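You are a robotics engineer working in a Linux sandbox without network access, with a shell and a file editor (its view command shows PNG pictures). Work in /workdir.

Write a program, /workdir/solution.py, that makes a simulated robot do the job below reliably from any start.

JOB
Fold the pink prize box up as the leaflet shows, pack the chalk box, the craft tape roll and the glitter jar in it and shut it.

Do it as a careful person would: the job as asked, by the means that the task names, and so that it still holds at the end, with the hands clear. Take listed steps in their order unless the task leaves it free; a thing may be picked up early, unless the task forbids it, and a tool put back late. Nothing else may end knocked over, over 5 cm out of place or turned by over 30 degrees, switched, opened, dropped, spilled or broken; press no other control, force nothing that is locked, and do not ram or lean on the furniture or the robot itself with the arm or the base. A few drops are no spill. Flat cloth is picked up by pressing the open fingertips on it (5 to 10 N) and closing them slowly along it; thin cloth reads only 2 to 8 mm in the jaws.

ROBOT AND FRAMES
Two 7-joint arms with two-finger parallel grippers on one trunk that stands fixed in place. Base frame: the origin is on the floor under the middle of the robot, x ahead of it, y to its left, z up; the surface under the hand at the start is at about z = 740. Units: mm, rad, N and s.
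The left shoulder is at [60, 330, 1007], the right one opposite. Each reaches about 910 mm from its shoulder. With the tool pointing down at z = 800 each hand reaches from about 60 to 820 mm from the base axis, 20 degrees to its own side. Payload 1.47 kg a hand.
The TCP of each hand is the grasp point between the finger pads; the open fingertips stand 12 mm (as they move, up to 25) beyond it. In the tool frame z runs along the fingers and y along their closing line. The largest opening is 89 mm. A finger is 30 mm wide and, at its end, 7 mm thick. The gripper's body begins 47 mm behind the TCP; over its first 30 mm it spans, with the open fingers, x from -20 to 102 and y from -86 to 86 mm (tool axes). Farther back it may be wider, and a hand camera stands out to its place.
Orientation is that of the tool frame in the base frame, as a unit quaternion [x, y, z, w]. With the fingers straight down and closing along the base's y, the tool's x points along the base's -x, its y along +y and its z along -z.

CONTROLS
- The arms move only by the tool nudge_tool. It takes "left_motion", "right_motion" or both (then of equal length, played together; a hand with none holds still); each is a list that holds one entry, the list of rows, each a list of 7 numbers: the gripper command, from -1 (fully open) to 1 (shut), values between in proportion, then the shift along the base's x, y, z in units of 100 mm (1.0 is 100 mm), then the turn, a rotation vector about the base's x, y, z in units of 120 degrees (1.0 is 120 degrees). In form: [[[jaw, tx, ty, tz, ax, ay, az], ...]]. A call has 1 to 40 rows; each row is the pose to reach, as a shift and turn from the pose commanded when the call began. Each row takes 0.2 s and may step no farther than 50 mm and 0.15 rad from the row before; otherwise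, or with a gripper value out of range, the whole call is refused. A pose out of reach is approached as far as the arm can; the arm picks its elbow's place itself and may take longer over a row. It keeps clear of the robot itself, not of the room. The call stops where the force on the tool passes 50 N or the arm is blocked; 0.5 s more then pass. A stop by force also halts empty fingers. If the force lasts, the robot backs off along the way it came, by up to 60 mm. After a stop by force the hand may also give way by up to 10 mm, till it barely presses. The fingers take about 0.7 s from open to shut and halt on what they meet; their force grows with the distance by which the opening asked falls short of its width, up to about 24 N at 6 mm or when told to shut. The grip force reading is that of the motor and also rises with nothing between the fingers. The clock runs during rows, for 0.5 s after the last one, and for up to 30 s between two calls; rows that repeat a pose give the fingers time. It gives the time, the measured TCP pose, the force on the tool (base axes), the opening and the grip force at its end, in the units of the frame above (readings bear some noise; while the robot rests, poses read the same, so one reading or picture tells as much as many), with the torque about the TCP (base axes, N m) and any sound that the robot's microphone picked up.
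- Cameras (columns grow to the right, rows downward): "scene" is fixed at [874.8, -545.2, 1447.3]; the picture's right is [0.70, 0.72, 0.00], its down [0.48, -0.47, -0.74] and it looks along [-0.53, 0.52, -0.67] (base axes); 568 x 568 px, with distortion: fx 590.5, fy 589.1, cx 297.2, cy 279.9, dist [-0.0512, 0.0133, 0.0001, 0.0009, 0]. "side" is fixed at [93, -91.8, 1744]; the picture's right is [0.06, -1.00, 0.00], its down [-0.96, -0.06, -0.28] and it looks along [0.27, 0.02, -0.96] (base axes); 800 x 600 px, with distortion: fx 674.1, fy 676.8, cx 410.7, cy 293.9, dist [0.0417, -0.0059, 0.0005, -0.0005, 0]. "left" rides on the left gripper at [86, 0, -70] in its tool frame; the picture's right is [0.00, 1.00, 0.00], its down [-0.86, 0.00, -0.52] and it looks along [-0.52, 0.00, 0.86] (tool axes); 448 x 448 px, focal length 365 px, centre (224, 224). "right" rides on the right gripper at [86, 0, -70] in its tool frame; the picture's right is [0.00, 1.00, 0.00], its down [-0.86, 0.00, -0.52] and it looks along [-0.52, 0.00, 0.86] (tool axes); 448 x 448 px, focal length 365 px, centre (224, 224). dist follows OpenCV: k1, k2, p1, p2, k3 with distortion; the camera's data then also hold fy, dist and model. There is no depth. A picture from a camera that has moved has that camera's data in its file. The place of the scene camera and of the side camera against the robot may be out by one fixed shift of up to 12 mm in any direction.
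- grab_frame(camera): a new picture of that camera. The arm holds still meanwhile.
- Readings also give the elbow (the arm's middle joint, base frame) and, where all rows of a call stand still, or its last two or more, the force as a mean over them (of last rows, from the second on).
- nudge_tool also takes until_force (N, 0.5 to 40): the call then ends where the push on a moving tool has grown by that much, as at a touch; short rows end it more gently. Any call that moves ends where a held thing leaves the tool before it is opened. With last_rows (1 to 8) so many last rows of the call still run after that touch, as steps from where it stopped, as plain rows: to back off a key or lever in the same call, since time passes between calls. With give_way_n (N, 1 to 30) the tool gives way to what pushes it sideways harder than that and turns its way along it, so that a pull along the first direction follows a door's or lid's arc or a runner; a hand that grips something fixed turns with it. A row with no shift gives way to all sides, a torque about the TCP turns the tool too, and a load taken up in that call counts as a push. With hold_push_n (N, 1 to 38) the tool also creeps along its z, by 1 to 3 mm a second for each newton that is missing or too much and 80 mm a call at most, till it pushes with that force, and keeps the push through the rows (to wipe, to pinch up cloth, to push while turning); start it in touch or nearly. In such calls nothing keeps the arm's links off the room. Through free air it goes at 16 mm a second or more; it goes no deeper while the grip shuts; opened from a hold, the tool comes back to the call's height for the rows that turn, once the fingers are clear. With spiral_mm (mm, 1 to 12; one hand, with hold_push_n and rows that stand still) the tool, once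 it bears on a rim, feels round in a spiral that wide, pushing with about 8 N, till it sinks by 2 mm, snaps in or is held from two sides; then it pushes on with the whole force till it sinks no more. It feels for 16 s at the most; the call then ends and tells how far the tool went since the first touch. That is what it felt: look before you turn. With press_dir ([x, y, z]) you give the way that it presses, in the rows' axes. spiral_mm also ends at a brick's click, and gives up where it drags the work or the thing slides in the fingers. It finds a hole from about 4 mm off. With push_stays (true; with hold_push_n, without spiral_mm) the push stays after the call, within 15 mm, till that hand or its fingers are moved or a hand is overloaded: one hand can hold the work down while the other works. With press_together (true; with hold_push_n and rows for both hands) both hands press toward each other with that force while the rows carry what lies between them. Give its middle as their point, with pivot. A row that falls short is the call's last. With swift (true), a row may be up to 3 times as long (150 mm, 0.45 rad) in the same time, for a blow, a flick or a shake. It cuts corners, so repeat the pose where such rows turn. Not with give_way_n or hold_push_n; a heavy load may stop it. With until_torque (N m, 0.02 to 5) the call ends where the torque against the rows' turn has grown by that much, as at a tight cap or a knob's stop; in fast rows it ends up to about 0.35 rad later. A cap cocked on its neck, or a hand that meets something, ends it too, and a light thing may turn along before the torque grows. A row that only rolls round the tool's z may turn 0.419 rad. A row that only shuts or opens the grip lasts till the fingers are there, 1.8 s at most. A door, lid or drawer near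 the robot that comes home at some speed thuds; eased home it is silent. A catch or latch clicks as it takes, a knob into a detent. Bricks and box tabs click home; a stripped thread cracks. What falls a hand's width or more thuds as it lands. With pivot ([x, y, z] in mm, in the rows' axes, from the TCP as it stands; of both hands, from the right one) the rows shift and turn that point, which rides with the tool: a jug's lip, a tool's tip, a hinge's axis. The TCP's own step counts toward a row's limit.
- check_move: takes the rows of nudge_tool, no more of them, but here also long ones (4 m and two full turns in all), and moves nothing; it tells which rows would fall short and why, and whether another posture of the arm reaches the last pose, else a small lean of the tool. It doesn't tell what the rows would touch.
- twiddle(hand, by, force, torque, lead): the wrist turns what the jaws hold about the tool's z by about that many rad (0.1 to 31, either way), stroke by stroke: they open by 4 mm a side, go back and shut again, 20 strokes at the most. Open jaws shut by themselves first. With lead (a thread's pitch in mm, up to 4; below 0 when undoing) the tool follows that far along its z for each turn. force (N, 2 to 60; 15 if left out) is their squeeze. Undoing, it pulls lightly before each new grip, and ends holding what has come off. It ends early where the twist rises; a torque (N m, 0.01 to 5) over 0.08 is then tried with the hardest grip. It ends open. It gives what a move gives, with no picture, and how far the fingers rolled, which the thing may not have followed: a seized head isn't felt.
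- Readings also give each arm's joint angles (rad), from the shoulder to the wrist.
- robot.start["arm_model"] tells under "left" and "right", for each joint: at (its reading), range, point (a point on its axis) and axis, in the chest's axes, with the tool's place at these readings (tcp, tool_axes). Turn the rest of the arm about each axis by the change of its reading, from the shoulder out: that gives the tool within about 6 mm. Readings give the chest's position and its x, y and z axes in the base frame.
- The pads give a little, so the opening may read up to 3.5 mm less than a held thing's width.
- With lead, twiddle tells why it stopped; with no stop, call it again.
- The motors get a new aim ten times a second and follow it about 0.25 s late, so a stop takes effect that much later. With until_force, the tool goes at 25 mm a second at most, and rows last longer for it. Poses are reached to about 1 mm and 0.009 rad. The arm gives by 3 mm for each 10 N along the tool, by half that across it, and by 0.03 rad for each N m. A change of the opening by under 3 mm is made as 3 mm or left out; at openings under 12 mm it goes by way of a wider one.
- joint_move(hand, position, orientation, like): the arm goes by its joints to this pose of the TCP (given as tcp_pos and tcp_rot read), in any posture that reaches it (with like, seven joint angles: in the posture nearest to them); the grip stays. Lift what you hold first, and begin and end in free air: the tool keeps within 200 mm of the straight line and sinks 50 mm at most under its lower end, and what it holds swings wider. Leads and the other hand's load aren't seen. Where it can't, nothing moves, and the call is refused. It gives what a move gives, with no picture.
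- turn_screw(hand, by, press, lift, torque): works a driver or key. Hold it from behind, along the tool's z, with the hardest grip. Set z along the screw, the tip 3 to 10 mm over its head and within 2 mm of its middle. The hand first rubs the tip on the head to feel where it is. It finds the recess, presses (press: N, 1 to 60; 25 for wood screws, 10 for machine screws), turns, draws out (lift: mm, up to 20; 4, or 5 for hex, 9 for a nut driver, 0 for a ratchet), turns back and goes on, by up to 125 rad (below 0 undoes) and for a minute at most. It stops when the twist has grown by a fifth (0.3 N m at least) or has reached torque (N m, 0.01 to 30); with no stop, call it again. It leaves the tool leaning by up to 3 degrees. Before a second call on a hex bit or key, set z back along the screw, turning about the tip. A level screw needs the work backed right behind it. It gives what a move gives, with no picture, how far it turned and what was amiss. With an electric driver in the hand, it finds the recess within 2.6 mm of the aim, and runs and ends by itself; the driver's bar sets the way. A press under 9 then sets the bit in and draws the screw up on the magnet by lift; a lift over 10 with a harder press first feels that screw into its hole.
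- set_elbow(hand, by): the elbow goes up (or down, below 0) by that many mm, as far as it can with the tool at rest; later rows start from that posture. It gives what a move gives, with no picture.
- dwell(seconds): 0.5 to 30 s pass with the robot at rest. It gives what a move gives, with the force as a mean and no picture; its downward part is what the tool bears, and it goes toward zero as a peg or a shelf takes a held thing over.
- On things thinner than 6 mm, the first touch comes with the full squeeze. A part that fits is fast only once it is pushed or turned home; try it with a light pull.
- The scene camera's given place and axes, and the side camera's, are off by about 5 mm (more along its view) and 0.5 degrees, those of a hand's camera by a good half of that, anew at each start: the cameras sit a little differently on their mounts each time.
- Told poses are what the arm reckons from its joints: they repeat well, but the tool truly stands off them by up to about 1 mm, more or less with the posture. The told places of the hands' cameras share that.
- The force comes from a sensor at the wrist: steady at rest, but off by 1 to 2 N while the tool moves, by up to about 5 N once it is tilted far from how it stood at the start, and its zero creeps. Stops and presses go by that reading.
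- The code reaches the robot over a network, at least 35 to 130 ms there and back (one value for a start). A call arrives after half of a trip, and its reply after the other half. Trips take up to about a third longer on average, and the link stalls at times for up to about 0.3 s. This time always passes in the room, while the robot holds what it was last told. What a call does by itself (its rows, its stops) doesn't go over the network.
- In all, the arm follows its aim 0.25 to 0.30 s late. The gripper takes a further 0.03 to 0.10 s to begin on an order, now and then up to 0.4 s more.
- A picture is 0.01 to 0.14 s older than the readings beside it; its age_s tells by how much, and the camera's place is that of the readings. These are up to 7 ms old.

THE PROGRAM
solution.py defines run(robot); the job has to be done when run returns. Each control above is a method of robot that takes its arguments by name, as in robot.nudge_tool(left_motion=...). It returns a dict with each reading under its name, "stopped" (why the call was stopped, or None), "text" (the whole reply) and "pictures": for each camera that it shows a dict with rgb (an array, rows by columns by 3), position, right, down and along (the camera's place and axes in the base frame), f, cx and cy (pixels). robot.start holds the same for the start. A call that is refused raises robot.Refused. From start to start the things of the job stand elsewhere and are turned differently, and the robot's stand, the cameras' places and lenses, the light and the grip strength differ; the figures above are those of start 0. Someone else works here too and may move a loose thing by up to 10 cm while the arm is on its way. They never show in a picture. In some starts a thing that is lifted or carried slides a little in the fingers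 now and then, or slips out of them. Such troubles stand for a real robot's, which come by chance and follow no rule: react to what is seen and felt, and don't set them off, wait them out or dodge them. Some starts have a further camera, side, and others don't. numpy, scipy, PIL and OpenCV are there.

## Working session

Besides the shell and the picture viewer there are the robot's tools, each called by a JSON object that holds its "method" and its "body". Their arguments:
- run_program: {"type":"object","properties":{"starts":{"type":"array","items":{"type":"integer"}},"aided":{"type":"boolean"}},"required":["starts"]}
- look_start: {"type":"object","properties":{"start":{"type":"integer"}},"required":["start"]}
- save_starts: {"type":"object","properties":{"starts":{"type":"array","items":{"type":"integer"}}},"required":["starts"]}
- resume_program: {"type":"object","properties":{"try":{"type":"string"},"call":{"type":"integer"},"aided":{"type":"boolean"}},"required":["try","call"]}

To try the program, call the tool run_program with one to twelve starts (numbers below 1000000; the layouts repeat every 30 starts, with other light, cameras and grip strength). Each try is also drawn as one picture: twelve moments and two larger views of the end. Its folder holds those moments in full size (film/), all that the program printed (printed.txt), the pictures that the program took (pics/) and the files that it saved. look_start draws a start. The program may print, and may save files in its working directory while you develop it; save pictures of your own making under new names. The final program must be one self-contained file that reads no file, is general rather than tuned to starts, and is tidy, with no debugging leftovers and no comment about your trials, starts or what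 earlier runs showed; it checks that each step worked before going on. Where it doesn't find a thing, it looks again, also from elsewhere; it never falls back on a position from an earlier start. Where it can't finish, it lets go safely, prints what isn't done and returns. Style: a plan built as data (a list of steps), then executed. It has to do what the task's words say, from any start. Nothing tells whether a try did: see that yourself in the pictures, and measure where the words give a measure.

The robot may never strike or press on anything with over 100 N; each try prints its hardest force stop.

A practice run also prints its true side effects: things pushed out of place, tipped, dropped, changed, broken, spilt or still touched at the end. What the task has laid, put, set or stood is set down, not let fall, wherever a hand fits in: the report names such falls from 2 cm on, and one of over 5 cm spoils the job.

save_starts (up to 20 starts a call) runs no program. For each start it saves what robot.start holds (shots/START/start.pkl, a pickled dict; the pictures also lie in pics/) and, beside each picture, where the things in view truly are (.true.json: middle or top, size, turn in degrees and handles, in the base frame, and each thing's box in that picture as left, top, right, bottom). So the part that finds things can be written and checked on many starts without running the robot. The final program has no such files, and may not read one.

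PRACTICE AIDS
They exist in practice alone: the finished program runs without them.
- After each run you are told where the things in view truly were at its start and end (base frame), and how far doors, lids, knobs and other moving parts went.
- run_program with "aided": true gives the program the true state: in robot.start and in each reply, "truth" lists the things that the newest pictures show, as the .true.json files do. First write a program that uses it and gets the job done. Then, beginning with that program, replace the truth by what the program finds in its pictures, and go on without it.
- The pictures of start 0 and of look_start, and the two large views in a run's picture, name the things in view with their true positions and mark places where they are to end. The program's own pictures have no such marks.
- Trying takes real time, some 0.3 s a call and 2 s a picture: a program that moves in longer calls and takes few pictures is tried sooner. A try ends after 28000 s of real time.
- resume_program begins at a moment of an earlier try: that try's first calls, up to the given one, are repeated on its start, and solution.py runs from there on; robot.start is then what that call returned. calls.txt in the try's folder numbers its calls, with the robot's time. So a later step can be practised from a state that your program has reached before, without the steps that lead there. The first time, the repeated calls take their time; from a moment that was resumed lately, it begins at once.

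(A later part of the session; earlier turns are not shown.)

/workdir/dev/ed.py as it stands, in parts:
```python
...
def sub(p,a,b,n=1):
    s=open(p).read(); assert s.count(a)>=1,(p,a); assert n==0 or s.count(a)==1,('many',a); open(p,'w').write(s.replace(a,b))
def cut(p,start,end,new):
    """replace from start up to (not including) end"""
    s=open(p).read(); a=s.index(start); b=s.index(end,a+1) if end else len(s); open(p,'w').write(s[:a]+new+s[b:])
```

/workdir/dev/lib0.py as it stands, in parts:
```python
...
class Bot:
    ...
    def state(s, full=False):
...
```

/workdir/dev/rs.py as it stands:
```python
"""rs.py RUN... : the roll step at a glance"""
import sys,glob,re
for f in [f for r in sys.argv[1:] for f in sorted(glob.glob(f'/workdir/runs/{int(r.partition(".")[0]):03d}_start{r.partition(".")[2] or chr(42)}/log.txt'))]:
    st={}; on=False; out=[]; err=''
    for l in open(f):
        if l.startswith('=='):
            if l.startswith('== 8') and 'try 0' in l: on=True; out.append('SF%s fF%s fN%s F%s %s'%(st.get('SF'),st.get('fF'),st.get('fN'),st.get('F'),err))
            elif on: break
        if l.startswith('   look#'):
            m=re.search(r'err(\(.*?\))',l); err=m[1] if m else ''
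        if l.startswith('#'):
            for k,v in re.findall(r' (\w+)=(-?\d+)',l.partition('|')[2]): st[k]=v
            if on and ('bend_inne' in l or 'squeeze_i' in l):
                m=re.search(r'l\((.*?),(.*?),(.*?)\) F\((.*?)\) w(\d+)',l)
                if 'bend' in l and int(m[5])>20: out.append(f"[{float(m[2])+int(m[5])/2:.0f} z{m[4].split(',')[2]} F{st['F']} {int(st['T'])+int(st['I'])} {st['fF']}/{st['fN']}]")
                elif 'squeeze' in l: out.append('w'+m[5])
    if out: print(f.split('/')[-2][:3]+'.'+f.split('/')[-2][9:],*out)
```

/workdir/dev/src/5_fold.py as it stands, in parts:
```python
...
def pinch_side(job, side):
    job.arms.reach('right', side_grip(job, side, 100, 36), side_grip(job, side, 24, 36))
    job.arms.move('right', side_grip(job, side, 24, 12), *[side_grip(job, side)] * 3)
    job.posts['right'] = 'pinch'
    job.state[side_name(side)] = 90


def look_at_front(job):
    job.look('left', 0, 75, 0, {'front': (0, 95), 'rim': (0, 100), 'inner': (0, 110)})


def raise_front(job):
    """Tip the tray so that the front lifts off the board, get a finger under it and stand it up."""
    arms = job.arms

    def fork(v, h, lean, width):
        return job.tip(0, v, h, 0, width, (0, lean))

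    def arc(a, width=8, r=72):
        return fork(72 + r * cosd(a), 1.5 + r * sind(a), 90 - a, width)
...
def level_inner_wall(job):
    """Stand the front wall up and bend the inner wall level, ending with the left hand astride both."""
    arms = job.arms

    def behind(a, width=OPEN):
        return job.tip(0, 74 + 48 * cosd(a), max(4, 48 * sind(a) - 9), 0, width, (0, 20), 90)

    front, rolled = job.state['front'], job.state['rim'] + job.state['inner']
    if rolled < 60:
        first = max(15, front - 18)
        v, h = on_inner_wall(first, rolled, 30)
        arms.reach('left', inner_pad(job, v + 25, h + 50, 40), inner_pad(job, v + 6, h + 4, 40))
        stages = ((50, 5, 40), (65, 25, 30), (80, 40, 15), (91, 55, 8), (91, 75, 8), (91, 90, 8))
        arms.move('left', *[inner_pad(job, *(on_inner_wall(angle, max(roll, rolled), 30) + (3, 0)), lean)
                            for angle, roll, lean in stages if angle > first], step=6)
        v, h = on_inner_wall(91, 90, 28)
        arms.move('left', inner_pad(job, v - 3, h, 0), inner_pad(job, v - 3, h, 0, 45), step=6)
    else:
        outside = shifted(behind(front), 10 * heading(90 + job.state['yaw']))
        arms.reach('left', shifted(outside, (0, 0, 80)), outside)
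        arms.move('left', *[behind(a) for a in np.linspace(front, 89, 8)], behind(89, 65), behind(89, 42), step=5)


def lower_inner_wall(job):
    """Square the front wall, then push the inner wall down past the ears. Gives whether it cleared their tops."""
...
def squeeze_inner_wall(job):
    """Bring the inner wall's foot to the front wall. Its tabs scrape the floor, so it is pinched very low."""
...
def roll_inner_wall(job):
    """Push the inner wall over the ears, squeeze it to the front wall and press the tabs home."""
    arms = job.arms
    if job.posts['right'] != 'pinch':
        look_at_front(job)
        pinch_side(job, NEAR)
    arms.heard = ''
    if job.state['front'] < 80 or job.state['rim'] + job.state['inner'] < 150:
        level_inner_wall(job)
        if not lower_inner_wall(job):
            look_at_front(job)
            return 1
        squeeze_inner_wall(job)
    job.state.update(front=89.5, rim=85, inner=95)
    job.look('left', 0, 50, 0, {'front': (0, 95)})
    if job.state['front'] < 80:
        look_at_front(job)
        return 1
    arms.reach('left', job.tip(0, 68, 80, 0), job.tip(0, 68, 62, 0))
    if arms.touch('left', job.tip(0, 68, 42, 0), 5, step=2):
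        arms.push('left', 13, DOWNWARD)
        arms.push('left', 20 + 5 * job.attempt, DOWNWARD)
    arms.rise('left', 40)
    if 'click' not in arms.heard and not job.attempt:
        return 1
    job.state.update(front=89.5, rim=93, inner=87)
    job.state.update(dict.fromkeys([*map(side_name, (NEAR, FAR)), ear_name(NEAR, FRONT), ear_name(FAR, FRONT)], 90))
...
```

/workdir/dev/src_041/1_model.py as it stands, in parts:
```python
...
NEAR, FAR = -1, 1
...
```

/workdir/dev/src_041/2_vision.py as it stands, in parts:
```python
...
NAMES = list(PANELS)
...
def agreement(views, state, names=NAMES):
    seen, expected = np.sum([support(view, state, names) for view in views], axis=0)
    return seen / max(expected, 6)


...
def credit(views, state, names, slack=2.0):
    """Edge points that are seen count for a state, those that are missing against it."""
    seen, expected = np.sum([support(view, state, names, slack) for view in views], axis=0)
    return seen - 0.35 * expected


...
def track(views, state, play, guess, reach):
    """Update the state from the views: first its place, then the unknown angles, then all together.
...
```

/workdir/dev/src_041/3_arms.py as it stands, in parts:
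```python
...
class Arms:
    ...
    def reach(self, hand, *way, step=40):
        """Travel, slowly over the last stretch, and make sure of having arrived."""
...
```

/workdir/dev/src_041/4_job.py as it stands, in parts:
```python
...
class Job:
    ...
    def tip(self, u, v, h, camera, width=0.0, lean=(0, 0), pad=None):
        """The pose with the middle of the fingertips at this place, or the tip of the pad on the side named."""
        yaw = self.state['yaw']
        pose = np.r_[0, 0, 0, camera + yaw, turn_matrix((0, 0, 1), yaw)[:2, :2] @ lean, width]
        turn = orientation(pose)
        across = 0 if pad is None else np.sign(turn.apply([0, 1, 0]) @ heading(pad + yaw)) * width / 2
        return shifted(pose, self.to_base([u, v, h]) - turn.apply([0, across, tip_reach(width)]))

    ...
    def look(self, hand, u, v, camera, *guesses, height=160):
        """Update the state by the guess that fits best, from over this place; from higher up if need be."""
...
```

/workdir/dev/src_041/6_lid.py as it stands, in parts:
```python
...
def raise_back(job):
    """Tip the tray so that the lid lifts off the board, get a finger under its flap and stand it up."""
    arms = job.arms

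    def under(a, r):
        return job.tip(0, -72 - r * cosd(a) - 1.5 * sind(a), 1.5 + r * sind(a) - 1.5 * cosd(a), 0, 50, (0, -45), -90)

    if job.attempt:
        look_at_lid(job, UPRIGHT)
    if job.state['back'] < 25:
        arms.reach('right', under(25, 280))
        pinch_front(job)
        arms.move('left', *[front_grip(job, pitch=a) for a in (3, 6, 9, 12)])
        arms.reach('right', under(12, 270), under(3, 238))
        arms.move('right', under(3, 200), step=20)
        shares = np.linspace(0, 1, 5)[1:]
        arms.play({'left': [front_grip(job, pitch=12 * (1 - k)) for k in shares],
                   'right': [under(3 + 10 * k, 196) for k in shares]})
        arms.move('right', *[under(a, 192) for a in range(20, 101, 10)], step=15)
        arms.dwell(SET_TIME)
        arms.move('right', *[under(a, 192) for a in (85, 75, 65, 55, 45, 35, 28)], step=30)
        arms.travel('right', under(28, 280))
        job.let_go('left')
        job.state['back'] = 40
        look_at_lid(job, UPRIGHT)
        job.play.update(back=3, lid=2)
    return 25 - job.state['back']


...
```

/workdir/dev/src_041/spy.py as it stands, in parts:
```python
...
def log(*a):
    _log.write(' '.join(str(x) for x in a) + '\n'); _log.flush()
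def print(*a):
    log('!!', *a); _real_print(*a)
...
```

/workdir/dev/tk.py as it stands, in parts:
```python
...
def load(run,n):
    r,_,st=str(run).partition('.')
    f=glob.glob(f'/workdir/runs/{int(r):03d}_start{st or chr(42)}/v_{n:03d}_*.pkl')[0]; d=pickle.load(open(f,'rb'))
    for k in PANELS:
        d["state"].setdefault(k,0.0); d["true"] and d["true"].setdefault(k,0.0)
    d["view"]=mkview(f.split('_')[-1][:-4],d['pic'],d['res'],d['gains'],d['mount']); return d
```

```bash
cd /workdir; sed -i "s/('bend_inne' in l or/('lower_inn' in l or 'bend_inne' in l or/; s/if 'bend' in l and/if ('bend' in l or 'lower' in l) and/" dev/rs.py; python3 dev/rs.py 44; sed -n '/^== 1 /,/^== 3 /p' runs/044_start36/log.txt | cut -c1-170 | grep -E "fold_flat:8[89]|look#"; grep -h "look#" runs/044_start41/log.txt | cut -c1-120
```

```text
044.36 SF90 fF89 fN88 F48 (-0.2,0.2,0.2) [82 z3 F84 88 89/89] [74 z2 F88 85 90/90] [74 z3 F88 101 90/90] [74 z6 F87 112 90/90] w31 w16 w31 w9 w30 w30
044.41 SF90 fF89 fN88 F49 (0.5,0.5,-0.3) [80 z4 F84 88 89/89] [72 z3 F89 84 90/90] [73 z4 F89 99 90/90] [73 z6 F89 110 90/90] w32 w20 w30 w14 w30 w9 w30 w30
044.42 SF89 fF88 fN91 F49 (0.3,-2.0,-0.4) [82 z3 F85 87 89/91] [74 z2 F90 83 90/91] [73 z5 F91 96 90/91] [74 z5 F91 108 90/91] w31 w19 w30 w9 w30 w30
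044.48 SF89 fF89 fN87 F49 (0.7,-0.2,-0.3) [80 z3 F83 89 89/89] [74 z2 F89 85 90/90] [74 z3 F88 102 90/90] [73 z6 F89 111 90/90] w32 w9 w30 w30
044.59 SF90 fF89 fN89 F49 (-0.3,0.0,0.0) [80 z4 F82 90 89/89] [74 z2 F88 86 90/90] [73 z4 F89 99 90/90] [73 z7 F88 112 90/90] w32 w14 w30 w9 w30 w30
044.63 SF88 fF88 fN92 F49 (-0.1,-2.1,-0.0) [80 z3 F83 91 89/92] [74 z0 F91 86 93/92] [74 z3 F91 99 93/93] [73 z10 F91 112 92/92] w31 w31 w18 w31 w9 w30 w30
   look#32 err(0.6,-1.4,0.0) a0.98
   look#42 err(0.5,-1.6,-0.0) a0.99 SN=17/14
#48 fold_flat:880 r(-69.0,9.8,38.6) F(-5,-1,2) w71 | SN=67 ch=463,210,758,t0
#49 fold_flat:886 r(-35.5,-12.4,25.8) F(-9,-5,13) w38 g5 | bN=-18 SN=144 fN=-18
#50 fold_flat:888 dwell:605 | bN=-28 SN=146 fN=-28 ~=416,-94,1.0
#51 fold_flat:890 r(-79.7,-11.9,39.5) F(-0,-0,0) w36 | bN=-13 SN=87 fN=-13
#52 fold_flat:891 r(-84.2,-12.4,82.4) F(-0,-1,-0) w36 | 
   look#54 err(0.8,-1.9,-0.1) a0.99 bN=-12/-13 SN=88/87 fN=0/-13
   look#56 err(1.8,-1.1,-0.1) a0.94
   look#66 err(1.5,-0.6,-0.1) a0.95 SF=17/22
#72 fold_flat:880 r(55.8,9.5,38.6) F(4,0,-1) w70 | SF=82
#73 fold_flat:886 r(38.1,-11.6,27.0) F(5,-2,9) w37 | bF=-8 SF=139 fF=-8
#74 fold_flat:887 insist:602 r(37.5,-11.8,24.7) F(4,-2,13) w37 | bF=-18 SF=143 fF=-18
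#75 fold_flat:887 insist:602 r(36.2,-11.6,23.1) F(4,-2,14) w37 | bF=-25 SF=146 fF=-25
#76 fold_flat:888 dwell:605 | bF=-55 SF=154 fF=-55
#77 fold_flat:890 r(78.1,-12.1,36.3) F(-0,-0,0) w36 | bF=-27 SF=91 fF=-27
#78 fold_flat:891 r(82.7,-11.3,79.9) F(-0,-0,-0) w36 | 
   look#80 err(1.2,-1.0,-0.1) a0.96 bF=-26/-27 SF=91/91 fF=0/-27
   look#26 err(0.9,1.0,0.1) a0.99
   look#32 err(1.6,-0.8,0.1) a0.99
   look#42 err(1.6,-0.8,-0.1) a0.99
   look#54 err(1.6,-0.6,-0.1) a0.99 bN=-12/-13 SN=88/87 fN=0/-13
   look#56 err(2.2,-0.4,-0.1) a0.97
   look#66 err(2.0,-0.7,0.1) a0.97 SF=17/22
   look#80 err(2.0,-0.4,-0.1) a0.97 bF=-20/-21 SF=89/89 fF=0/-21
   look#88 err(1.7,1.3,-0.3) a0.99 SF=92/89
   look#97 err(0.5,2.3,0.1) a0.68 bF=88/89 SF=92/82
   look#99 err(0.8,0.2,-0.0) a0.98
   look#108 err(0.3,0.4,-0.2) a0.92 bN=89/88
   look#116 err(2.1,1.1,-0.2) a0.95
   look#125 err(0.7,1.7,-0.2) a0.91 fF=89/89
   look#133 err(0.0,2.1,0.2) a0.97
   look#142 err(0.2,1.6,0.3) a0.98 fN=89/88
   look#146 err(0.6,1.4,-0.0) a0.93
   look#163 err(0.5,0.5,-0.3) a0.87 F=50/49
   look#180 err(1.2,0.4,-0.2) a0.93 F=90/90 T=85/78 I=95/101
```

```bash
cd /workdir; cat dev/src/2_vision.py; cat dev/tk.py
```

```text
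# ---------------------------------------------------------------------------------------------------
# Seeing the blank: the model's edges between pink and anything else are fitted to the pictures.

Edges = namedtuple('Edges', 'panel points normals')


def white_gains(rgb):
    """Channel gains that make the bulk of what is not pink grey."""
    colour = cv2.GaussianBlur(rgb.astype(np.float32), (0, 0), 2)[::4, ::4].reshape(-1, 3)
    colour = colour[(colour.min(axis=1) > 20) & (colour.max(axis=1) < 245)]
    tint = np.log(colour[:, [0, 2]] / colour[:, [1]])
    tint = tint[abs(tint @ (1, 0.7)) < 0.2]
    red, blue = np.exp(-np.median(tint, axis=0)) if len(tint) > 100 else (1, 1)
    return np.array([red, 1, blue], np.float32)


def sample(image, pixels):
    """Values of an image at pixel places of any shape; NaN off the picture."""
    x, y = pixels[..., 0] - 0.5, pixels[..., 1] - 0.5
    inside = (x >= 0) & (y >= 0) & (x < image.shape[1] - 1) & (y < image.shape[0] - 1)
    x, y = np.where(inside, x, 0), np.where(inside, y, 0)
    i, j = y.astype(int), x.astype(int)
    upper = image[i, j] + (x - j) * (image[i, j + 1] - image[i, j])
    lower = image[i + 1, j] + (x - j) * (image[i + 1, j + 1] - image[i + 1, j])
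    return np.where(inside, upper + (y - i) * (lower - upper), np.nan)


class View:
    """A picture with its camera. The mount error is a shift and a turn in the camera's own axes."""

    def __init__(self, camera, picture, gains, mount, hands):
        self.camera, self.hands = camera, hands
        self.told_position = np.array(picture['position'], float)
        self.told_axes = Rotation.from_matrix([picture['right'], picture['down'], picture['along']]).as_matrix()
        self.focal = np.array([picture['f'], picture.get('fy', picture['f'])])
        self.centre = np.array([picture['cx'], picture['cy']])
        self.bulge = picture.get('dist', (0, 0))[:2]
        self.size = np.array(picture['rgb'].shape[1::-1])
        self.colour = cv2.GaussianBlur(picture['rgb'].astype(np.float32) * gains, (0, 0), 0.7)
        red, green, blue = self.colour.transpose(2, 0, 1)
        self.pinkness = red - green + 0.7 * (blue - green)
        share = self.pinkness / (self.colour.mean(axis=2) + 25)
        self.pink = np.clip((share - 0.05) / 0.12, 0, 1) * (blue - red < 0.3 * green)
        self.aim(mount)

    def aim(self, mount):
        self.position = self.told_position + mount[:3] @ self.told_axes
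        self.axes = Rotation.from_rotvec(mount[3:], degrees=True).as_matrix() @ self.told_axes

    def project(self, points):
        local = (points - self.position) @ self.axes.T
        flat = local[..., :2] / np.maximum(local[..., 2:], 1e-3)
        square = np.minimum((flat ** 2).sum(axis=-1, keepdims=True), 2)
        return self.centre + self.focal * flat * (1 + self.bulge[0] * square + self.bulge[1] * square ** 2)

    def rays(self, pixels):
        flat = (pixels - self.centre) / self.focal
        square = np.minimum((flat ** 2).sum(axis=-1, keepdims=True), 2)
        flat = flat / (1 + self.bulge[0] * square + self.bulge[1] * square ** 2)
        rays = np.concatenate([flat, np.ones_like(square)], axis=-1) @ self.axes
        return rays / np.linalg.norm(rays, axis=-1, keepdims=True)

    def on_plane(self, pixels, z):
        rays = self.rays(np.asarray(pixels, float))
        return self.position + rays * (z - self.position[2]) / np.minimum(rays[..., 2:], -1e-3)


NAMES = list(PANELS)


def placed(edges, frames):
    turns, shifts = (np.array([frames[name][k] for name in NAMES])[edges.panel] for k in (0, 1))
    return np.einsum('nij,nj->ni', turns, edges.points) + shifts


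def expected_edges(view, state, names=NAMES, margin=-5):
    """Where pink should end in this view; the normals point out of the pink, in the picture."""
    frames = panel_frames(state)
    solids = list(view.hands)
    for name, shape in SHAPES.items():
        normals = shape.normals @ frames[name][0].T
        solids.append((normals, shape.offsets + normals @ frames[name][1], shape.kinds))
    panel = np.concatenate([np.full(len(SHAPES[name].points), NAMES.index(name)) for name in names])
    points = np.vstack([SHAPES[name].points for name in names])
    tangents = np.vstack([SHAPES[name].tangents for name in names])
    world = placed(Edges(panel, points, None), frames)
    pixels = view.project(world)
    along = view.project(placed(Edges(panel, points + tangents, None), frames)) - pixels
    keep = ((pixels > -margin) & (pixels < view.size + margin)).all(axis=1) & (np.hypot(*along.T) > 0.2)
    panel, points, world, pixels, along = (a[keep] for a in (panel, points, world, pixels, along))
    normals = along[:, ::-1] * (1, -1) / np.hypot(*along.T)[:, None]
    probes = pixels + np.array([-2.2, -0.3, 0.3, 2.2])[:, None, None] * normals
    kind, reach = (a.reshape(4, -1) for a in cast(solids, view.position, view.rays(probes).reshape(-1, 3)))
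    pink = kind == PINK
    keep = (pink[0] == pink[1]) & (pink[1] != pink[2]) & (pink[2] == pink[3]) & (kind != HIDDEN).all(axis=0)
    keep &= abs(reach[1:3].min(axis=0) - np.linalg.norm(world - view.position, axis=1)) < 5
    return Edges(panel[keep], points[keep], (normals * np.where(pink[1], 1, -1)[:, None])[keep])


def match_edges(view, pixels, normals, span):
    """Distance along each normal to the likeliest place where pink ends; NaN where there is none."""
    steps = np.arange(-span - 2, span + 2.1, 0.5)
    places = pixels[:, None] + steps[:, None] * normals[:, None]
    level, pink = sample(view.pinkness, places), sample(view.pink, places)
    drop = np.nan_to_num(level[:, 2:-6] - level[:, 6:-2])
    real = (level[:, 8:] < 0.6 * level[:, :-8]) & (pink[:, :-8] > 0.4)
    real[:, 1:-1] &= (drop[:, 1:-1] >= drop[:, :-2]) & (drop[:, 1:-1] >= drop[:, 2:])
    real[:, [0, -1]] = False
    merit = np.where(real, drop, 0) * np.exp(-(steps[4:-4] / span) ** 2)
    best, rows = np.clip(merit.argmax(axis=1), 1, merit.shape[1] - 2), np.arange(len(pixels))
    before, peak, after = (drop[rows, best + k] for k in (-1, 0, 1))
    fine = 0.25 * (after - before) / np.maximum(2 * peak - before - after, 1e-6)
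    return np.where(merit[rows, best] > 0, steps[4:-4][best] + fine, np.nan)


def support(view, state, names=NAMES, slack=2.0):
    """How many of the expected edge points are seen, and how many are expected."""
    edges = expected_edges(view, state, names)
    offsets = match_edges(view, view.project(placed(edges, panel_frames(state))), edges.normals, slack + 1)
    return float(np.nansum(np.exp(-(offsets / slack) ** 4))), len(offsets)


def agreement(views, state, names=NAMES):
    seen, expected = np.sum([support(view, state, names) for view in views], axis=0)
    return seen / max(expected, 6)


def refine(views, state, spread, spans, names=NAMES, mounts=None):
    """Fit the entries of state named in spread (their prior spreads), and the cameras' mounts if given."""
    keys, cameras = list(spread), list(mounts or {})
    prior = np.array([state[key] for key in keys] + [0.0] * 6 * len(cameras))
    scale = np.array([spread[key] for key in keys] + [3, 3, 3, 0.4, 0.4, 0.4] * len(cameras))
    values = np.concatenate([prior[:len(keys)], *(mounts[camera] for camera in cameras)])

    def unpack(vector):
        for k, camera in enumerate(cameras):
            mounts[camera] = vector[len(keys) + 6 * k:][:6].copy()
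        for view in views:
            if view.camera in cameras:
                view.aim(mounts[view.camera])
        return {**state, **dict(zip(keys, vector))}

    def across(vector):
        frames = panel_frames(unpack(vector))
        return np.concatenate([(view.project(placed(e, frames)) * e.normals).sum(axis=1)
                               for view, e in zip(views, edges)])

    for span in spans:
        now = unpack(values)
        edges = [expected_edges(view, now, names) for view in views]
        miss = np.concatenate([match_edges(view, view.project(placed(e, panel_frames(now))), e.normals, span)
                               for view, e in zip(views, edges)])
        found = np.isfinite(miss)
        start = across(values)
        slopes = np.array([across(values + 0.01 * unit) - start for unit in np.eye(len(values))]).T[found] / 0.01
        step = np.zeros(len(values))
        for tolerance in span * np.array([2, 1, 0.5, 0.35, 0.25, 0.25]):
            weight = 1 / (1 + ((miss[found] - slopes @ step) / tolerance) ** 2) ** 2 / (1 + span / 2)
            step = np.linalg.solve((slopes.T * weight) @ slopes + np.diag(scale ** -2.0),
                                   (slopes.T * weight) @ miss[found] + (prior - values) / scale ** 2)
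        values = values + step
    return unpack(values)


def credit(views, state, names, slack=2.0):
    """Edge points that are seen count for a state, those that are missing against it."""
    seen, expected = np.sum([support(view, state, names, slack) for view in views], axis=0)
    return seen - 0.35 * expected


def sweep_angle(views, state, name, low, high):
    """The fold angle of one panel that the pictures bear out best."""
    angles = np.arange(low, high + 1, 1.5 if name in ('back', 'lid', 'floor') else 2.5)
    return float(max(angles, key=lambda angle: credit(views, {**state, name: angle}, carried_by(name), 3.0)))


def search(views, state, reach, turns, pitch, names=NAMES):
    """Try the blank, folded as it is, on a grid of places round where it was; give the best."""
    shifts = np.arange(-reach, reach + 1, pitch)
    grid = np.array([(x, y, 0) for x in shifts for y in shifts], float)
    centre = np.array([state['x'], state['y'], state['z']])
    merit = np.zeros((len(turns), len(grid)))
    for view in views:
        distance = np.linalg.norm(centre - view.position)
        edges = expected_edges(view, state, names, margin=int(reach * view.focal[0] / distance))
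        edges = Edges(*(column[::1 + len(edges.panel) // 200] for column in edges))
        gap = 1.5 + 0.7 * pitch * view.focal[0] / distance
        pink = cv2.GaussianBlur(view.pink, (0, 0), gap / 2)
        for k, turn in enumerate(turns):
            pixels = view.project(placed(edges, panel_frames({**state, 'yaw': state['yaw'] + turn})) + grid[:, None])
            inner, outer = (sample(pink, pixels + sign * gap * edges.normals) for sign in (-1, 1))
            merit[k] += np.nansum(inner - outer - 0.15, axis=1)
    k, cell = np.unravel_index(merit.argmax(), merit.shape)
    return {**state, 'x': state['x'] + grid[cell, 0], 'y': state['y'] + grid[cell, 1], 'yaw': state['yaw'] + turns[k]}


def track(views, state, play, guess, reach):
    """Update the state from the views: first its place, then the unknown angles, then all together.

    guess gives a value or a range for some angles; play the spread of those that may have changed a little."""
    ranges = {name: value for name, value in guess.items() if isinstance(value, tuple)}
    state = {**state, **{name: value for name, value in guess.items() if name not in ranges}}
    moved = {name for key in ranges for name in carried_by(key)}
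    trusted = [name for name in NAMES if name not in moved]
    spread = {'x': 3, 'y': 3, 'yaw': 1, **{name: value for name, value in play.items() if name not in guess}}
    far = reach > 40
    elsewhere = search(views, state, reach, np.arange(-20, 21, 4) if far else (-2, 0, 2), 8 if far else 4, trusted)
    state, elsewhere = (refine(views, start, spread, (8, 5, 3), trusted) for start in (state, elsewhere))
    if credit(views, elsewhere, trusted) > 1.1 * max(0, credit(views, state, trusted)) + 6:
        state = elsewhere
    for name, (low, high) in ranges.items():
        state[name] = sweep_angle(views, state, name, low, high)
    return refine(views, state, {**spread, **dict.fromkeys(ranges, 6)}, (4, 3, 3))


# ---------------------------------------------------------------------------------------------------
# Seeing the items: the outline of each patch of the item's colour is fitted with the item's shape.

Item = namedtuple('Item', 'name length width height round squeeze tint faint strong berth')
Sighting = namedtuple('Sighting', 'centre yaw misfit')

CHALK = Item('chalk box', 62, 36, 20, False, 3, lambda r, g, b: np.minimum(r, g) - b, 0.19, 0.45, (0, -2, 90))
TAPE = Item('craft tape roll', 42, 42, 20, True, 4.5, lambda r, g, b: np.minimum(g, b) - r, 0.18, 0.25, (-47, -2, 0))
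JAR = Item('glitter jar', 34, 34, 24, True, 4, lambda r, g, b: np.minimum(r, b - 0.15 * r) - g, 0.06, 0.15, (48, -2, 0))
ITEMS = (CHALK, TAPE, JAR)
COMPASS = np.array([heading(azimuth)[:2] for azimuth in range(0, 360, 10)])


def footprint(item, centre, yaw):
    """Points round the foot of an item."""
    if item.round:
        return centre + np.array([heading(azimuth) for azimuth in range(0, 360, 12)]) * item.width / 2
    return centre + np.array([a * item.length / 2 * heading(yaw) + b * item.width / 2 * heading(yaw + 90)
                              for a, b in ((1, 1), (-1, 1), (-1, -1), (1, -1))])


def fit_item(view, item, outline, z):
    """The place on the level z at which the item's silhouette is most like this outline.

    Glare may have taken a corner off the outline, so large misses count for little."""
    extent = (outline @ COMPASS.T).max(axis=0)
    ground = view.on_plane(outline, z + item.height / 2)
    (x, y), (long, short), angle = cv2.minAreaRect(ground[:, :2].astype(np.float32))

    def misses(guess):
        foot = footprint(item, np.array([guess[0], guess[1], z]), guess[2])
        corners = view.project(np.vstack([foot, foot + (0, 0, item.height)]))
        return (corners @ COMPASS.T).max(axis=0) - extent

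    guess = np.array([x, y, angle + (90 if long < short else 0)])
    grain = np.linalg.norm(ground.mean(axis=0) - view.position) / view.focal[0]
    for tolerance in (4, 3, 2, 1.5, 1, 1, 1, 1):
        miss = misses(guess)
        slopes = np.array([misses(guess + 0.3 * unit) - miss for unit in np.eye(3)]).T / 0.3
        weighed = slopes.T / (1 + (miss * grain / tolerance) ** 2)
        guess -= np.linalg.solve(weighed @ slopes + np.diag([0.1, 0.1, 0.1 + 1e6 * item.round]), weighed @ miss)
    misfit = np.percentile(abs(misses(guess)), 75) * grain
    return Sighting(np.array([guess[0], guess[1], z]), wrap(guess[2], 180), misfit)


def find_item(view, item, z):
    """The best sighting of an item that is wholly in the picture, or None."""
    share = item.tint(*view.colour.transpose(2, 0, 1)) / (view.colour.max(axis=2) + 20)
    mask = cv2.morphologyEx((share > item.faint).astype(np.uint8), cv2.MORPH_CLOSE, np.ones((3, 3), np.uint8))
    count, patches = cv2.connectedComponents(mask)
    vivid = np.bincount(patches[share > item.strong], minlength=count) > 25
    mask = (vivid[patches] & (patches > 0)).astype(np.uint8)
    sightings = []
    for contour in cv2.findContours(mask, cv2.RETR_EXTERNAL, cv2.CHAIN_APPROX_NONE)[0]:
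        hull = cv2.convexHull(contour)
        outline = hull[:, 0] + 0.5
        if cv2.contourArea(hull) > 120 and outline.min() > 2 and (outline < view.size - 2).all():
            sightings.append(fit_item(view, item, outline, z))
    return min((s for s in sightings if s.misfit < 5), key=lambda s: s.misfit, default=None)


import sys,pickle,glob,time,numpy as np,cv2
sys.path.insert(0,'/workdir/dev')
exec(open('/workdir/dev/src/1_model.py').read()+open('/workdir/dev/src/2_vision.py').read())
exec(open('/workdir/dev/src/truth.py').read())
def mkview(cam,pic,res,gains=None,mount=np.zeros(6)):
    hands=[s for h in ('left','right') for s in hand_solids(np.array(res[h+'_tcp_pos']),Rotation.from_quat(res[h+'_tcp_rot']).as_matrix(),res[h+'_gripper_width'])]
    v=View(cam,pic,white_gains(pic['rgb']) if gains is None else gains,mount,hands); v.rgb=pic['rgb']; return v
def draw(view,state,k=1.5):
    im=cv2.resize(np.ascontiguousarray(view.rgb[:,:,::-1]),None,fx=k,fy=k,interpolation=cv2.INTER_CUBIC)
    e=expected_edges(view,state); p=view.project(placed(e,panel_frames(state))); m=match_edges(view,p,e.normals,3)
    for q,n,d in zip(p,e.normals,m):
        cv2.circle(im,tuple(((q*k-0.5)*16).astype(int)),24,(0,255,0) if abs(d)<2 else (0,0,255),-1,cv2.LINE_AA,4)
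    return im
def tile(ims,cols,out='/workdir/dev/m1.png'):
    ims=list(ims)
    while len(ims)%cols: ims.append(ims[0]*0)
    cv2.imwrite(out,np.vstack([np.hstack(ims[i:i+cols]) for i in range(0,len(ims),cols)]))
def load(run,n):
    r,_,st=str(run).partition('.')
    f=glob.glob(f'/workdir/runs/{int(r):03d}_start{st or chr(42)}/v_{n:03d}_*.pkl')[0]; d=pickle.load(open(f,'rb'))
    for k in PANELS:
        d["state"].setdefault(k,0.0); d["true"] and d["true"].setdefault(k,0.0)
    d["view"]=mkview(f.split('_')[-1][:-4],d['pic'],d['res'],d['gains'],d['mount']); return d
```

```bash
cd /workdir/dev; cat > fr.py <<'E'
from tk import *
G=[{'front':(0,95),'rim':a,'inner':b} for a,b in ((0,0),(25,8),(47,15),(57,36),(62,62),(80,100))]
for run,n in (('41.36',169),('41.36',187),('41.36',207),('41.36',209),('41.38',181),('41.38',168),('41.36',152)):
    d=load(run,n); v=d['view']; T=d['true']; t=time.time()
    sts=[track([v],d['state'],d['play'],g,24) for g in G]; fits=[agreement([v],s) for s in sts]; cr=[credit([v],s,NAMES) for s in sts]
    print(run,n,'true',[round(T[k]) for k in('front','rim','inner')],'t%.1f'%(time.time()-t),' '.join('%.0f:a%.2f:c%.0f:y%.0f'%(s['front'],f,c,s['y']-T['y']) for s,f,c in zip(sts,fits,cr)))
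E
python3 fr.py
```

```text
41.36 169 true [49, 1, 1] t2.6 50:a0.84:c55:y1 31:a0.64:c32:y1 -2:a0.63:c32:y1 96:a0.37:c2:y0 93:a0.21:c-11:y0 93:a0.21:c-12:y1
41.36 187 true [52, 46, 14] t2.6 78:a0.64:c33:y1 77:a0.53:c20:y1 52:a0.76:c63:y1 50:a0.64:c32:y-0 52:a0.85:c45:y1 53:a0.88:c69:y1
41.36 207 true [52, 57, 36] t2.7 82:a0.44:c12:y-0 65:a0.42:c9:y0 54:a0.55:c34:y0 53:a0.89:c60:y-0 55:a0.82:c39:y1 54:a0.56:c25:y0
41.36 209 true [52, 57, 36] t2.6 78:a0.26:c-10:y1 61:a0.26:c-9:y1 53:a0.41:c9:y0 53:a0.89:c59:y1 53:a0.82:c39:y1 25:a0.63:c26:y-12
41.38 181 true [90, 77, 102] t2.9 93:a0.46:c10:y-1 89:a0.69:c39:y-1 90:a0.75:c41:y-1 89:a0.92:c52:y-1 89:a0.93:c38:y-1 89:a0.92:c36:y-1
41.38 168 true [49, 1, 1] t2.6 51:a0.79:c47:y-1 29:a0.57:c24:y-1 2:a0.61:c28:y-1 93:a0.27:c-5:y-1 93:a0.27:c-5:y-0 95:a0.35:c-0:y-1
41.36 152 true [0, 0, 0] t2.6 2:a0.91:c62:y0 -3:a0.71:c40:y-0 96:a0.28:c-8:y-0 96:a0.40:c5:y-1 96:a0.40:c5:y-1 96:a0.40:c5:y-1
```

```bash
cd /workdir/dev; python3 - <<'E'
from ed import *
cut(F,'def look_at_front','def raise_front','''def look_at_front(job):
    """Unless the tabs hold them, the front wall, the rim and the inner wall all spring back."""
    loose = [{'front': (0, 75), 'rim': rim, 'inner': inner} for rim, inner in ((0, 0), (47, 15), (57, 36))]
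    job.look('left', 0, 60, 0, *loose, {'front': (80, 95), 'rim': 80, 'inner': 100})


''')
sub(F,"    if rolled < 60:","    if rolled < 75:")
cut(F,"    if job.posts['right'] != 'pinch':\n        look_at_front","    arms.reach('left', job.tip(0, 68, 80, 0)",'''    if job.attempt:
        look_at_front(job)
    if job.posts['right'] != 'pinch':
        pinch_side(job, NEAR)
    arms.heard = ''
    if job.state['front'] < 80:
        level_inner_wall(job)
        if not lower_inner_wall(job):
            return 1
    else:
        arms.reach('left', job.tip(0, 59, 70, 0, 32))
    squeeze_inner_wall(job)
    look_at_front(job)
    if job.state['front'] < 80:
        return 1
''')
E
cat > fr.py <<'E'
from tk import *
G=[{'front':(0,75),'rim':a,'inner':b} for a,b in ((0,0),(47,15),(57,36))]+[{'front': (80, 95), 'rim': 80, 'inner': 100}]
import re
L=[('41.36',169),('41.36',187),('41.36',207),('41.36',209),('41.36',152)]
for f in sorted(glob.glob('/workdir/runs/04[14]_*/log.txt'))+sorted(glob.glob('/workdir/runs/039_*/log.txt')):
    m=re.findall(r'look#(\d+) .*F=(?:8|9)\d/.* I=95',open(f).read())
    if m: L.append((f.split('/')[-2].replace('_start','.'),int(m[-1])))
for run,n in L:
    d=load(run,n); v=d['view']; T=d['true']; t=time.time()
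    sts=[track([v],d['state'],d['play'],g,24) for g in G]; fits=[agreement([v],s) for s in sts]; k=int(np.argmax(fits)); s=sts[k]
    print(run,n,[round(T[k]) for k in('front','rim','inner')],k,'F%.0f'%s['front'],'e%.1f,%.1f'%(s['x']-T['x'],s['y']-T['y']),*['%.2f'%f for f in fits])
E
python3 fr.py; cat src/6_lid.py src/7_pack.py
```

```text
41.36 169 [49, 1, 1] 0 F50 e-0.5,0.5 0.84 0.63 0.43 0.21
41.36 187 [52, 46, 14] 1 F52 e-0.1,0.8 0.53 0.76 0.64 0.31
41.36 207 [52, 57, 36] 2 F53 e-0.4,-0.3 0.35 0.55 0.89 0.45
41.36 209 [52, 57, 36] 2 F53 e-0.4,0.5 0.15 0.41 0.89 0.20
41.36 152 [0, 0, 0] 0 F2 e-0.3,0.3 0.91 0.61 0.54 0.40
041.33 178 [90, 79, 100] 3 F89 e-0.0,0.5 0.32 0.30 0.30 0.98
041.36 222 [90, 80, 99] 3 F90 e-1.3,0.5 0.21 0.22 0.21 0.91
041.38 181 [90, 77, 102] 3 F89 e1.9,-0.6 0.21 0.21 0.21 0.92
041.43 179 [90, 78, 101] 3 F90 e0.9,-0.2 0.22 0.23 0.22 0.92
041.44 182 [90, 78, 101] 3 F89 e0.5,-0.2 0.20 0.20 0.19 0.88
041.47 179 [90, 79, 100] 3 F90 e-0.5,-1.4 0.22 0.20 0.19 0.91
041.50 183 [90, 79, 100] 3 F90 e2.5,0.3 0.22 0.21 0.22 0.95
041.52 180 [90, 79, 100] 3 F88 e-2.1,-3.0 0.28 0.22 0.22 0.85
041.54 181 [90, 79, 100] 3 F89 e0.8,-0.6 0.31 0.31 0.42 0.92
041.55 180 [90, 78, 101] 3 F90 e0.1,0.2 0.30 0.21 0.22 0.89
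041.57 181 [90, 78, 101] 3 F89 e0.9,-2.0 0.31 0.31 0.28 0.90
041.59 179 [90, 80, 99] 3 F89 e0.1,0.5 0.22 0.21 0.22 0.90
044.36 180 [90, 78, 101] 3 F90 e-0.1,0.2 0.20 0.20 0.19 0.90
044.41 180 [90, 78, 101] 3 F90 e1.2,0.4 0.36 0.23 0.24 0.93
044.42 181 [90, 78, 101] 3 F89 e0.8,-2.3 0.27 0.23 0.21 0.93
044.48 179 [90, 79, 100] 3 F90 e1.2,-0.0 0.31 0.30 0.30 0.91
044.59 178 [90, 77, 102] 3 F90 e-0.6,0.1 0.22 0.21 0.19 0.91
044.63 178 [90, 79, 100] 3 F89 e0.4,-2.0 0.21 0.22 0.20 0.91
039.0 184 [90, 79, 100] 3 F90 e-0.3,0.3 0.23 0.24 0.23 0.93
039.1 179 [90, 78, 100] 3 F90 e-0.2,-0.2 0.22 0.23 0.29 0.95
039.12 181 [90, 79, 100] 3 F90 e1.7,-0.7 0.29 0.29 0.28 0.93
039.16 178 [90, 78, 100] 3 F89 e1.2,-1.5 0.30 0.28 0.29 0.92
039.19 183 [90, 79, 100] 3 F89 e-0.2,-1.7 0.23 0.22 0.21 0.91
039.2 179 [90, 76, 102] 3 F90 e-0.4,-0.2 0.33 0.24 0.23 0.97
039.21 182 [90, 79, 100] 3 F91 e0.1,-0.8 0.21 0.19 0.18 0.85
039.23 174 [90, 79, 100] 3 F89 e-0.2,-1.5 0.27 0.26 0.26 0.96
039.26 191 [90, 80, 99] 3 F89 e-1.2,-0.7 0.31 0.24 0.20 0.85
039.28 181 [90, 77, 102] 3 F90 e-0.7,-0.3 0.32 0.22 0.21 0.89
039.4 180 [90, 79, 100] 3 F89 e1.4,-1.0 0.26 0.21 0.21 0.96
039.7 183 [90, 80, 99] 3 F89 e-0.6,-0.3 0.28 0.28 0.27 0.89
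def front_grip(job, h=22, width=0, pitch=0, shift=(0, 0)):
    """The left hand astride the front wall, with the tray pitched up about its front edge."""
    return job.tip(shift[0], shift[1] + 73.5 - 4.5 * cosd(pitch) + h * sind(pitch), 4.5 * sind(pitch) + h * cosd(pitch),
                   0, width, (0, pitch))


def pinch_front(job):
    job.arms.reach('left', front_grip(job, 100, 36), front_grip(job, 22, 36))
    job.arms.move('left', front_grip(job, 22, 16), *[front_grip(job)] * 3)
    job.posts['left'] = 'pinch'


UPRIGHT = {'floor': 0, 'back': (0, 70)}
ROCKED = {'back': 0, 'floor': (15, 60)}
SHUT_OR_NOT = ({'flap': 85, 'lid': (60, 100), 'back': (85, 90)}, {'back': (20, 90), 'lid': (0, 90), 'flap': (25, 85)})


def look_at_lid(job, *guesses):
    job.look('left', 0, 0, 90, *guesses, height=210)


def draw_tray_in(job):
    """Slide the tray toward the left arm, as far as the items allow, so that both hands reach its lid."""
    job.let_go('right')
    job.park('right')
    across = float(np.clip(450 - job.state['x'], -25, 25))
    along = max(0.0, -90 - job.state['y'])
    if along > 15:
        job.arms.travel('left', job.tip(0, 190, 170, -90, OPEN))
        job.view('left')
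    for item, sighting in job.sightings.items():
        u, v, _ = job.to_box(footprint(item, sighting.centre, sighting.yaw)).T
        if (abs(u - across / 2) < 110).any() and v.min() > 0:
            along = max(0.0, min(along, v.min() - 105))
    job.look('left', 0, 50, 0)
    pinch_front(job)
    job.arms.move('left', front_grip(job, 22.5, shift=(across, along)), step=15)
    job.state['x'], job.state['y'], _ = job.to_base([across, along, 0])
    job.let_go('left')
    job.look('left', 0, 50, 0)
    return 0


def raise_back(job):
    """Tip the tray so that the lid lifts off the board, get a finger under its flap and stand it up."""
    arms = job.arms

    def under(a, r):
        return job.tip(0, -72 - r * cosd(a) - 1.5 * sind(a), 1.5 + r * sind(a) - 1.5 * cosd(a), 0, 50, (0, -45), -90)

    if job.attempt:
        look_at_lid(job, UPRIGHT)
    if job.state['back'] < 25:
        arms.reach('right', under(25, 280))
        pinch_front(job)
        arms.move('left', *[front_grip(job, pitch=a) for a in (3, 6, 9, 12)])
        arms.reach('right', under(12, 270), under(3, 238))
        arms.move('right', under(3, 200), step=20)
        shares = np.linspace(0, 1, 5)[1:]
        arms.play({'left': [front_grip(job, pitch=12 * (1 - k)) for k in shares],
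                   'right': [under(3 + 10 * k, 196) for k in shares]})
        arms.move('right', *[under(a, 192) for a in range(20, 101, 10)], step=15)
        arms.dwell(SET_TIME)
        arms.move('right', *[under(a, 192) for a in (85, 75, 65, 55, 45, 35, 28)], step=30)
        arms.travel('right', under(28, 280))
        job.let_go('left')
        job.state['back'] = 40
        look_at_lid(job, UPRIGHT)
        job.play.update(back=3, lid=2)
    return 25 - job.state['back']


def lay_lid_down(job):
    """Rock the box over onto its lid and hold the lid down, so that its wings and flap lie on the board."""
    arms = job.arms
    if job.posts['left'] == 'lid':
        return

    def on_lid(a):
        return job.tip(0, -72 - 88 * cosd(a) + 7 * sind(a), 7 + 88 * sind(a), 90, 0, (0, 20))

    job.park('right')
    if job.attempt:
        look_at_lid(job, UPRIGHT, ROCKED)
    if job.state['floor'] < 15:
        arms.reach('left', job.tip(0, 40, 130, 90, 0, (0, 20)), on_lid(85))
        arms.move('left', *[on_lid(a) for a in range(70, 9, -10)], step=12)
        job.state.update(floor=job.state['back'], back=0.0, lid=0.0)
    else:
        arms.reach('left', job.tip(0, -130, 190, 90, 0, (0, 20)), job.tip(0, -160, 25, 90, 0, (0, 20)))
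    job.bear_on('left', job.tip(0, -160, -6, 90, 0, (0, 20)), 28)
    job.posts['left'] = 'lid'
    job.play = {**{name: spread for name, spread in job.play.items() if name not in ('back', 'lid')}, 'floor': 3}


def survey_lid(job, flat, guess):
    lay_lid_down(job)
    job.look('right', 0.6 * flat.hinge[0], -255, -90, guess, height=150)


# The flap is left short of square: its spring against the front wall is what keeps the lid shut.
WINGS = [Flat(wing_name(side), (side * 81.5, -208), 39, -90, (44, 6), (30, 10), (24, 10), 0, 155, 93, 89, survey_lid)
         for side in (NEAR, FAR)]
FLAP = Flat('flap', (0, -252.5), 38, 0, (44, 6), (30, 10), (24, 25), 0, 108, 64, 55, survey_lid)


def set_tray_down(job):
    """Rock the box back onto its floor by its rim."""
    arms = job.arms

    def on_rim(a):
        return job.tip(0, -72 + 153 * cosd(a + 19.3), 4 + 153 * sind(a + 19.3), 90)

    job.park('right')
    if job.posts['left'] == 'lid':
        job.posts['left'] = None
        arms.rise('left', 30)
        arms.travel('left', job.tip(0, -150, 190, 90, 0, (0, 20)))
    look_at_lid(job, UPRIGHT, ROCKED)
    rock = job.state['floor']
    if rock > 5:
        arms.reach('left', shifted(on_rim(rock + 6), (0, 0, 30)), on_rim(rock + 4))
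        arms.move('left', *[on_rim(a) for a in np.linspace(rock, 0, 7)], step=10)
        arms.dwell(2)
        arms.travel('left', job.tip(0, 80, 100, 90))
        look_at_lid(job, UPRIGHT, ROCKED)
    job.play.pop('floor', None)
    job.play.update(back=3, lid=2)
    return job.state['floor'] - 5


def lid_pusher(job, back, lid, beyond=0):
    """The shut right hand on the lid's outer face, the nearer to its crease the farther it is closed."""
    r = np.interp(lid, (0, 20, 30, 40, 48, 52), (115, 105, 95, 80, 60, 45)) + beyond
    off, lean = np.interp(lid, (0, 40, 55, 80, 90), (5, 4, 0.5, 0.5, 1.5)), np.interp(lid, (20, 30), (45, 40))
    v, h = (-72, 1.5) + (48 * heading(180 - back) + r * heading(180 - back - lid) + off * heading(270 - back - lid))[:2]
    return job.tip(0, v, h, 0, 0, (0, -lean))


def swing_lid_over(job):
    """Stand the back wall up and bend the lid until its wings are in, while the left hand holds the tray."""
    arms = job.arms
    first, lid = max(8, job.state['back'] - 16), max(0.0, job.state['lid'])

    def on_rim(h):
        return job.tip(0, 76, h, 90, 40, (0, 25))

    arms.reach('left', on_rim(100), on_rim(62))
    job.bear_on('left', on_rim(40), 14)
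    job.posts['left'] = 'rim'
    arms.reach('right', lid_pusher(job, first, 0, 100), lid_pusher(job, first, lid))
    arms.move('right', *[lid_pusher(job, a, lid) for a in np.linspace(first, 90, 8)], step=20)
    arms.move('right', *[lid_pusher(job, 90, a) for a in (10, 20, 30, 40, 48) if a > lid], lid_pusher(job, 90, 52), step=10)
    job.posts['left'] = None
    arms.rise('left', 14)
    arms.reach('left', job.tip(0, 150, 90, 90, 40, (0, 25)), job.tip(0, 130, 130, 0, 50, (0, 45)))
    arms.move('right', lid_pusher(job, 90, 56), lid_pusher(job, 90, 60), step=5)


def tuck_flap(job):
    """The left hand bends the flap in while the right lowers the lid; farther in if it lands on the rim."""
    arms = job.arms

    def on_flap(lid, flap):
        r, lean = np.interp(lid, (73, 81), (29, 14)), np.interp(lid, (63, 73, 81), (45, 35, 23))
        v, h = (-72, 49.5) + (133 * heading(90 - lid) + r * heading(90 - lid - flap) + 1.5 * heading(180 - lid - flap))[:2]
        return job.tip(0, v, h, 0, 50, (0, lean), 90)

    angles = np.linspace(60, 81, 11)
    arms.reach('left', on_flap(60, 20), on_flap(60, 40), step=15)
    arms.move('left', *[on_flap(60, a) for a in range(55, 100, 10)], step=5)
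    for flap in (110, 116, 122):
        ways = {'left': [on_flap(a, flap) for a in angles], 'right': [lid_pusher(job, 90, a) for a in angles]}
        arms.move('left', ways['left'][0], step=5)
        arms.play(ways)
        if arms.force('right') < 14 or flap == 122:
            break
        arms.play({hand: way[::-1] for hand, way in ways.items()})
    away = turn_matrix((0, 0, 1), job.state['yaw'])
    arms.travel('left', *[shifted(arms.told['left'], away @ shift) for shift in ((0, 8, 6), (0, 60, 70))], step=8)


def shut_lid(job):
    arms = job.arms
    look_at_lid(job, UPRIGHT, *(SHUT_OR_NOT if job.attempt else ()))
    if job.state['back'] + job.state['lid'] < 165:
        swing_lid_over(job)
        tuck_flap(job)
    else:
        arms.reach('right', job.tip(0, -60, 120, 0, 0, (0, -40)), lid_pusher(job, 90, 65))
    arms.move('right', lid_pusher(job, 90, 85), lid_pusher(job, 90, 89.5 + job.attempt), step=3)
    arms.dwell(SET_TIME)
    arms.rise('right', 80)
    job.park('right')
    arms.dwell(5)
    job.state.update(back=88, lid=50, flap=55)
    job.look('left', 0, 70, 90, *SHUT_OR_NOT, height=170)
    return 172 - job.state['back'] - job.state['lid']


Grasp = namedtuple('Grasp', 'camera width')
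LOOKOUTS = ((0, 190), (-110, 200), (110, 200), (0, 340), (-130, 350), (130, 350), (0, 30), (-150, 30), (150, 30))


def within_wrist(place, camera):
    """The azimuth nearest to this one that the left wrist can take over a place."""
    return np.clip(camera, bearing('left', place) - 145, bearing('left', place) + 145)


def choose_grasp(job, item, sighting):
    """The way of taking the item that leaves the fingers most room, with the camera off the far side."""
    centre = job.to_box(sighting.centre)
    edge = np.linspace(-1, 1, 18)
    walls = [(86 * a, 70 * b) for k in edge for a, b in ((k, 1), (k, -1), (1, k), (-1, k))]
    others = [job.to_box(footprint(other, seen.centre, seen.yaw))[:, :2]
              for other, seen in job.sightings.items() if other != item]
    around = np.vstack([walls, *others, *((a + b) / 2 for a, b in ((o, np.roll(o, 1, axis=0)) for o in others))])
    if item.round:
        grasps = [Grasp(camera, item.width) for camera in range(-180, 91, 15)]
    else:
        along = sighting.yaw - job.state['yaw']
        grasps = [Grasp(along + 90 * k, item.length if k % 2 else item.width) for k in range(-3, 3)]
    grasps = [grasp for grasp in grasps if grasp.camera == within_wrist(sighting.centre, grasp.camera)]

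    def merit(grasp):
        a, b = abs((around - centre[:2]) @ np.array([heading(grasp.camera)[:2], heading(grasp.camera + 90)[:2]]).T).T
        room = np.hypot(np.maximum(a - 16, 0), np.maximum(b - grasp.width / 2 - 21, 0)).min()
        far_out = max(0, centre[0] + 102 * cosd(grasp.camera) - 190)
        return min(room, 12) - 0.15 * far_out - 0.3 * (grasp.width - item.width) - 0.005 * abs(grasp.camera)

    return max(grasps, key=merit)


def look_at_item(job, item, u, v, camera, height):
    """A fresh sighting of the item, from nearly straight over this place."""
    job.arms.travel('left', job.tip(*((u, v) - 0.3 * height * heading(camera)[:2]), height, camera, OPEN))
    sighting = find_item(job.view('left'), item, job.state['z'])
    if sighting:
        job.sightings[item] = sighting
    return sighting


def seek(job, item):
    """Look where the item was last seen, else all round, until it is seen from close by."""
    lookouts = iter(LOOKOUTS)
    for turn in (0, -50, 50) * 5:
        last = job.sightings.pop(item, None)
        if last:
            u, v, _ = job.to_box(last.centre)
            camera = within_wrist(last.centre, choose_grasp(job, item, last).camera + turn)
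            sighting = look_at_item(job, item, u, v, camera, 120)
            if sighting and np.linalg.norm(sighting.centre - last.centre) < 30:
                return sighting
        else:
            place = next(lookouts, None)
            if place is None:
                break
            look_at_item(job, item, *place, -90, 200)
    raise Trouble(f'the {item.name} is nowhere to be seen')


def off_berth(job, item, sighting):
    """By how much the item lies too far from its place in the box."""
    return np.linalg.norm(job.to_box(sighting.centre)[:2] - item.berth[:2]) - 9


def pack(job, item):
    arms = job.arms
    job.park('right')
    look_at_lid(job)
    sighting = seek(job, item)
    if off_berth(job, item, sighting) <= 0:
        return 0
    grasp = choose_grasp(job, item, sighting)
    u, v, _ = job.to_box(sighting.centre)
    inside = abs(u) < 86 and abs(v) < 70
    low = 3 + CARD * inside
    wide, firm = grasp.width + 16, grasp.width - item.squeeze

    arms.reach('left', job.tip(u, v, 70, grasp.camera, wide), job.tip(u, v, 55 if inside else 35, grasp.camera, wide))
    if arms.touch('left', job.tip(u, v, low, grasp.camera, wide), 6, step=5):
        arms.rise('left', 70)
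        return np.inf
    arms.set_width('left', firm, rows=5)
    if job.attempt and not arms.holds('left'):
        firm = item.height - 3  # It may have fallen on its side.
        arms.set_width('left', firm, rows=5)
    job.posts['left'] = 'item'

    berth_u, berth_v, lie = item.berth
    camera = lie + (90 if grasp.width > item.width else 0)
    camera = min((camera - 180 * k for k in (0, 1, 2) if camera - 180 * k <= 105), key=lambda c: abs(c - grasp.camera))
    way = [job.tip(u, v, 34, grasp.camera, firm)]
    if not inside:
        gate = (berth_u, 125) if v > 100 else (u, v)
        way += [job.tip(*gate, 34, camera if v > 100 else grasp.camera, firm), job.tip(*gate, 66, camera, firm),
                job.tip(berth_u, 25, 66, camera, firm)]
    for pose in (*way, job.tip(berth_u, berth_v, 34, camera, firm)):
        arms.travel('left', pose, step=25)
        if not arms.holds('left'):
            job.posts['left'] = None
            arms.rise('left', 60)
            return np.inf
    job.let_go('left')
    sighting = look_at_item(job, item, berth_u, berth_v, camera, 120)
    return off_berth(job, item, sighting) if sighting else np.inf
```

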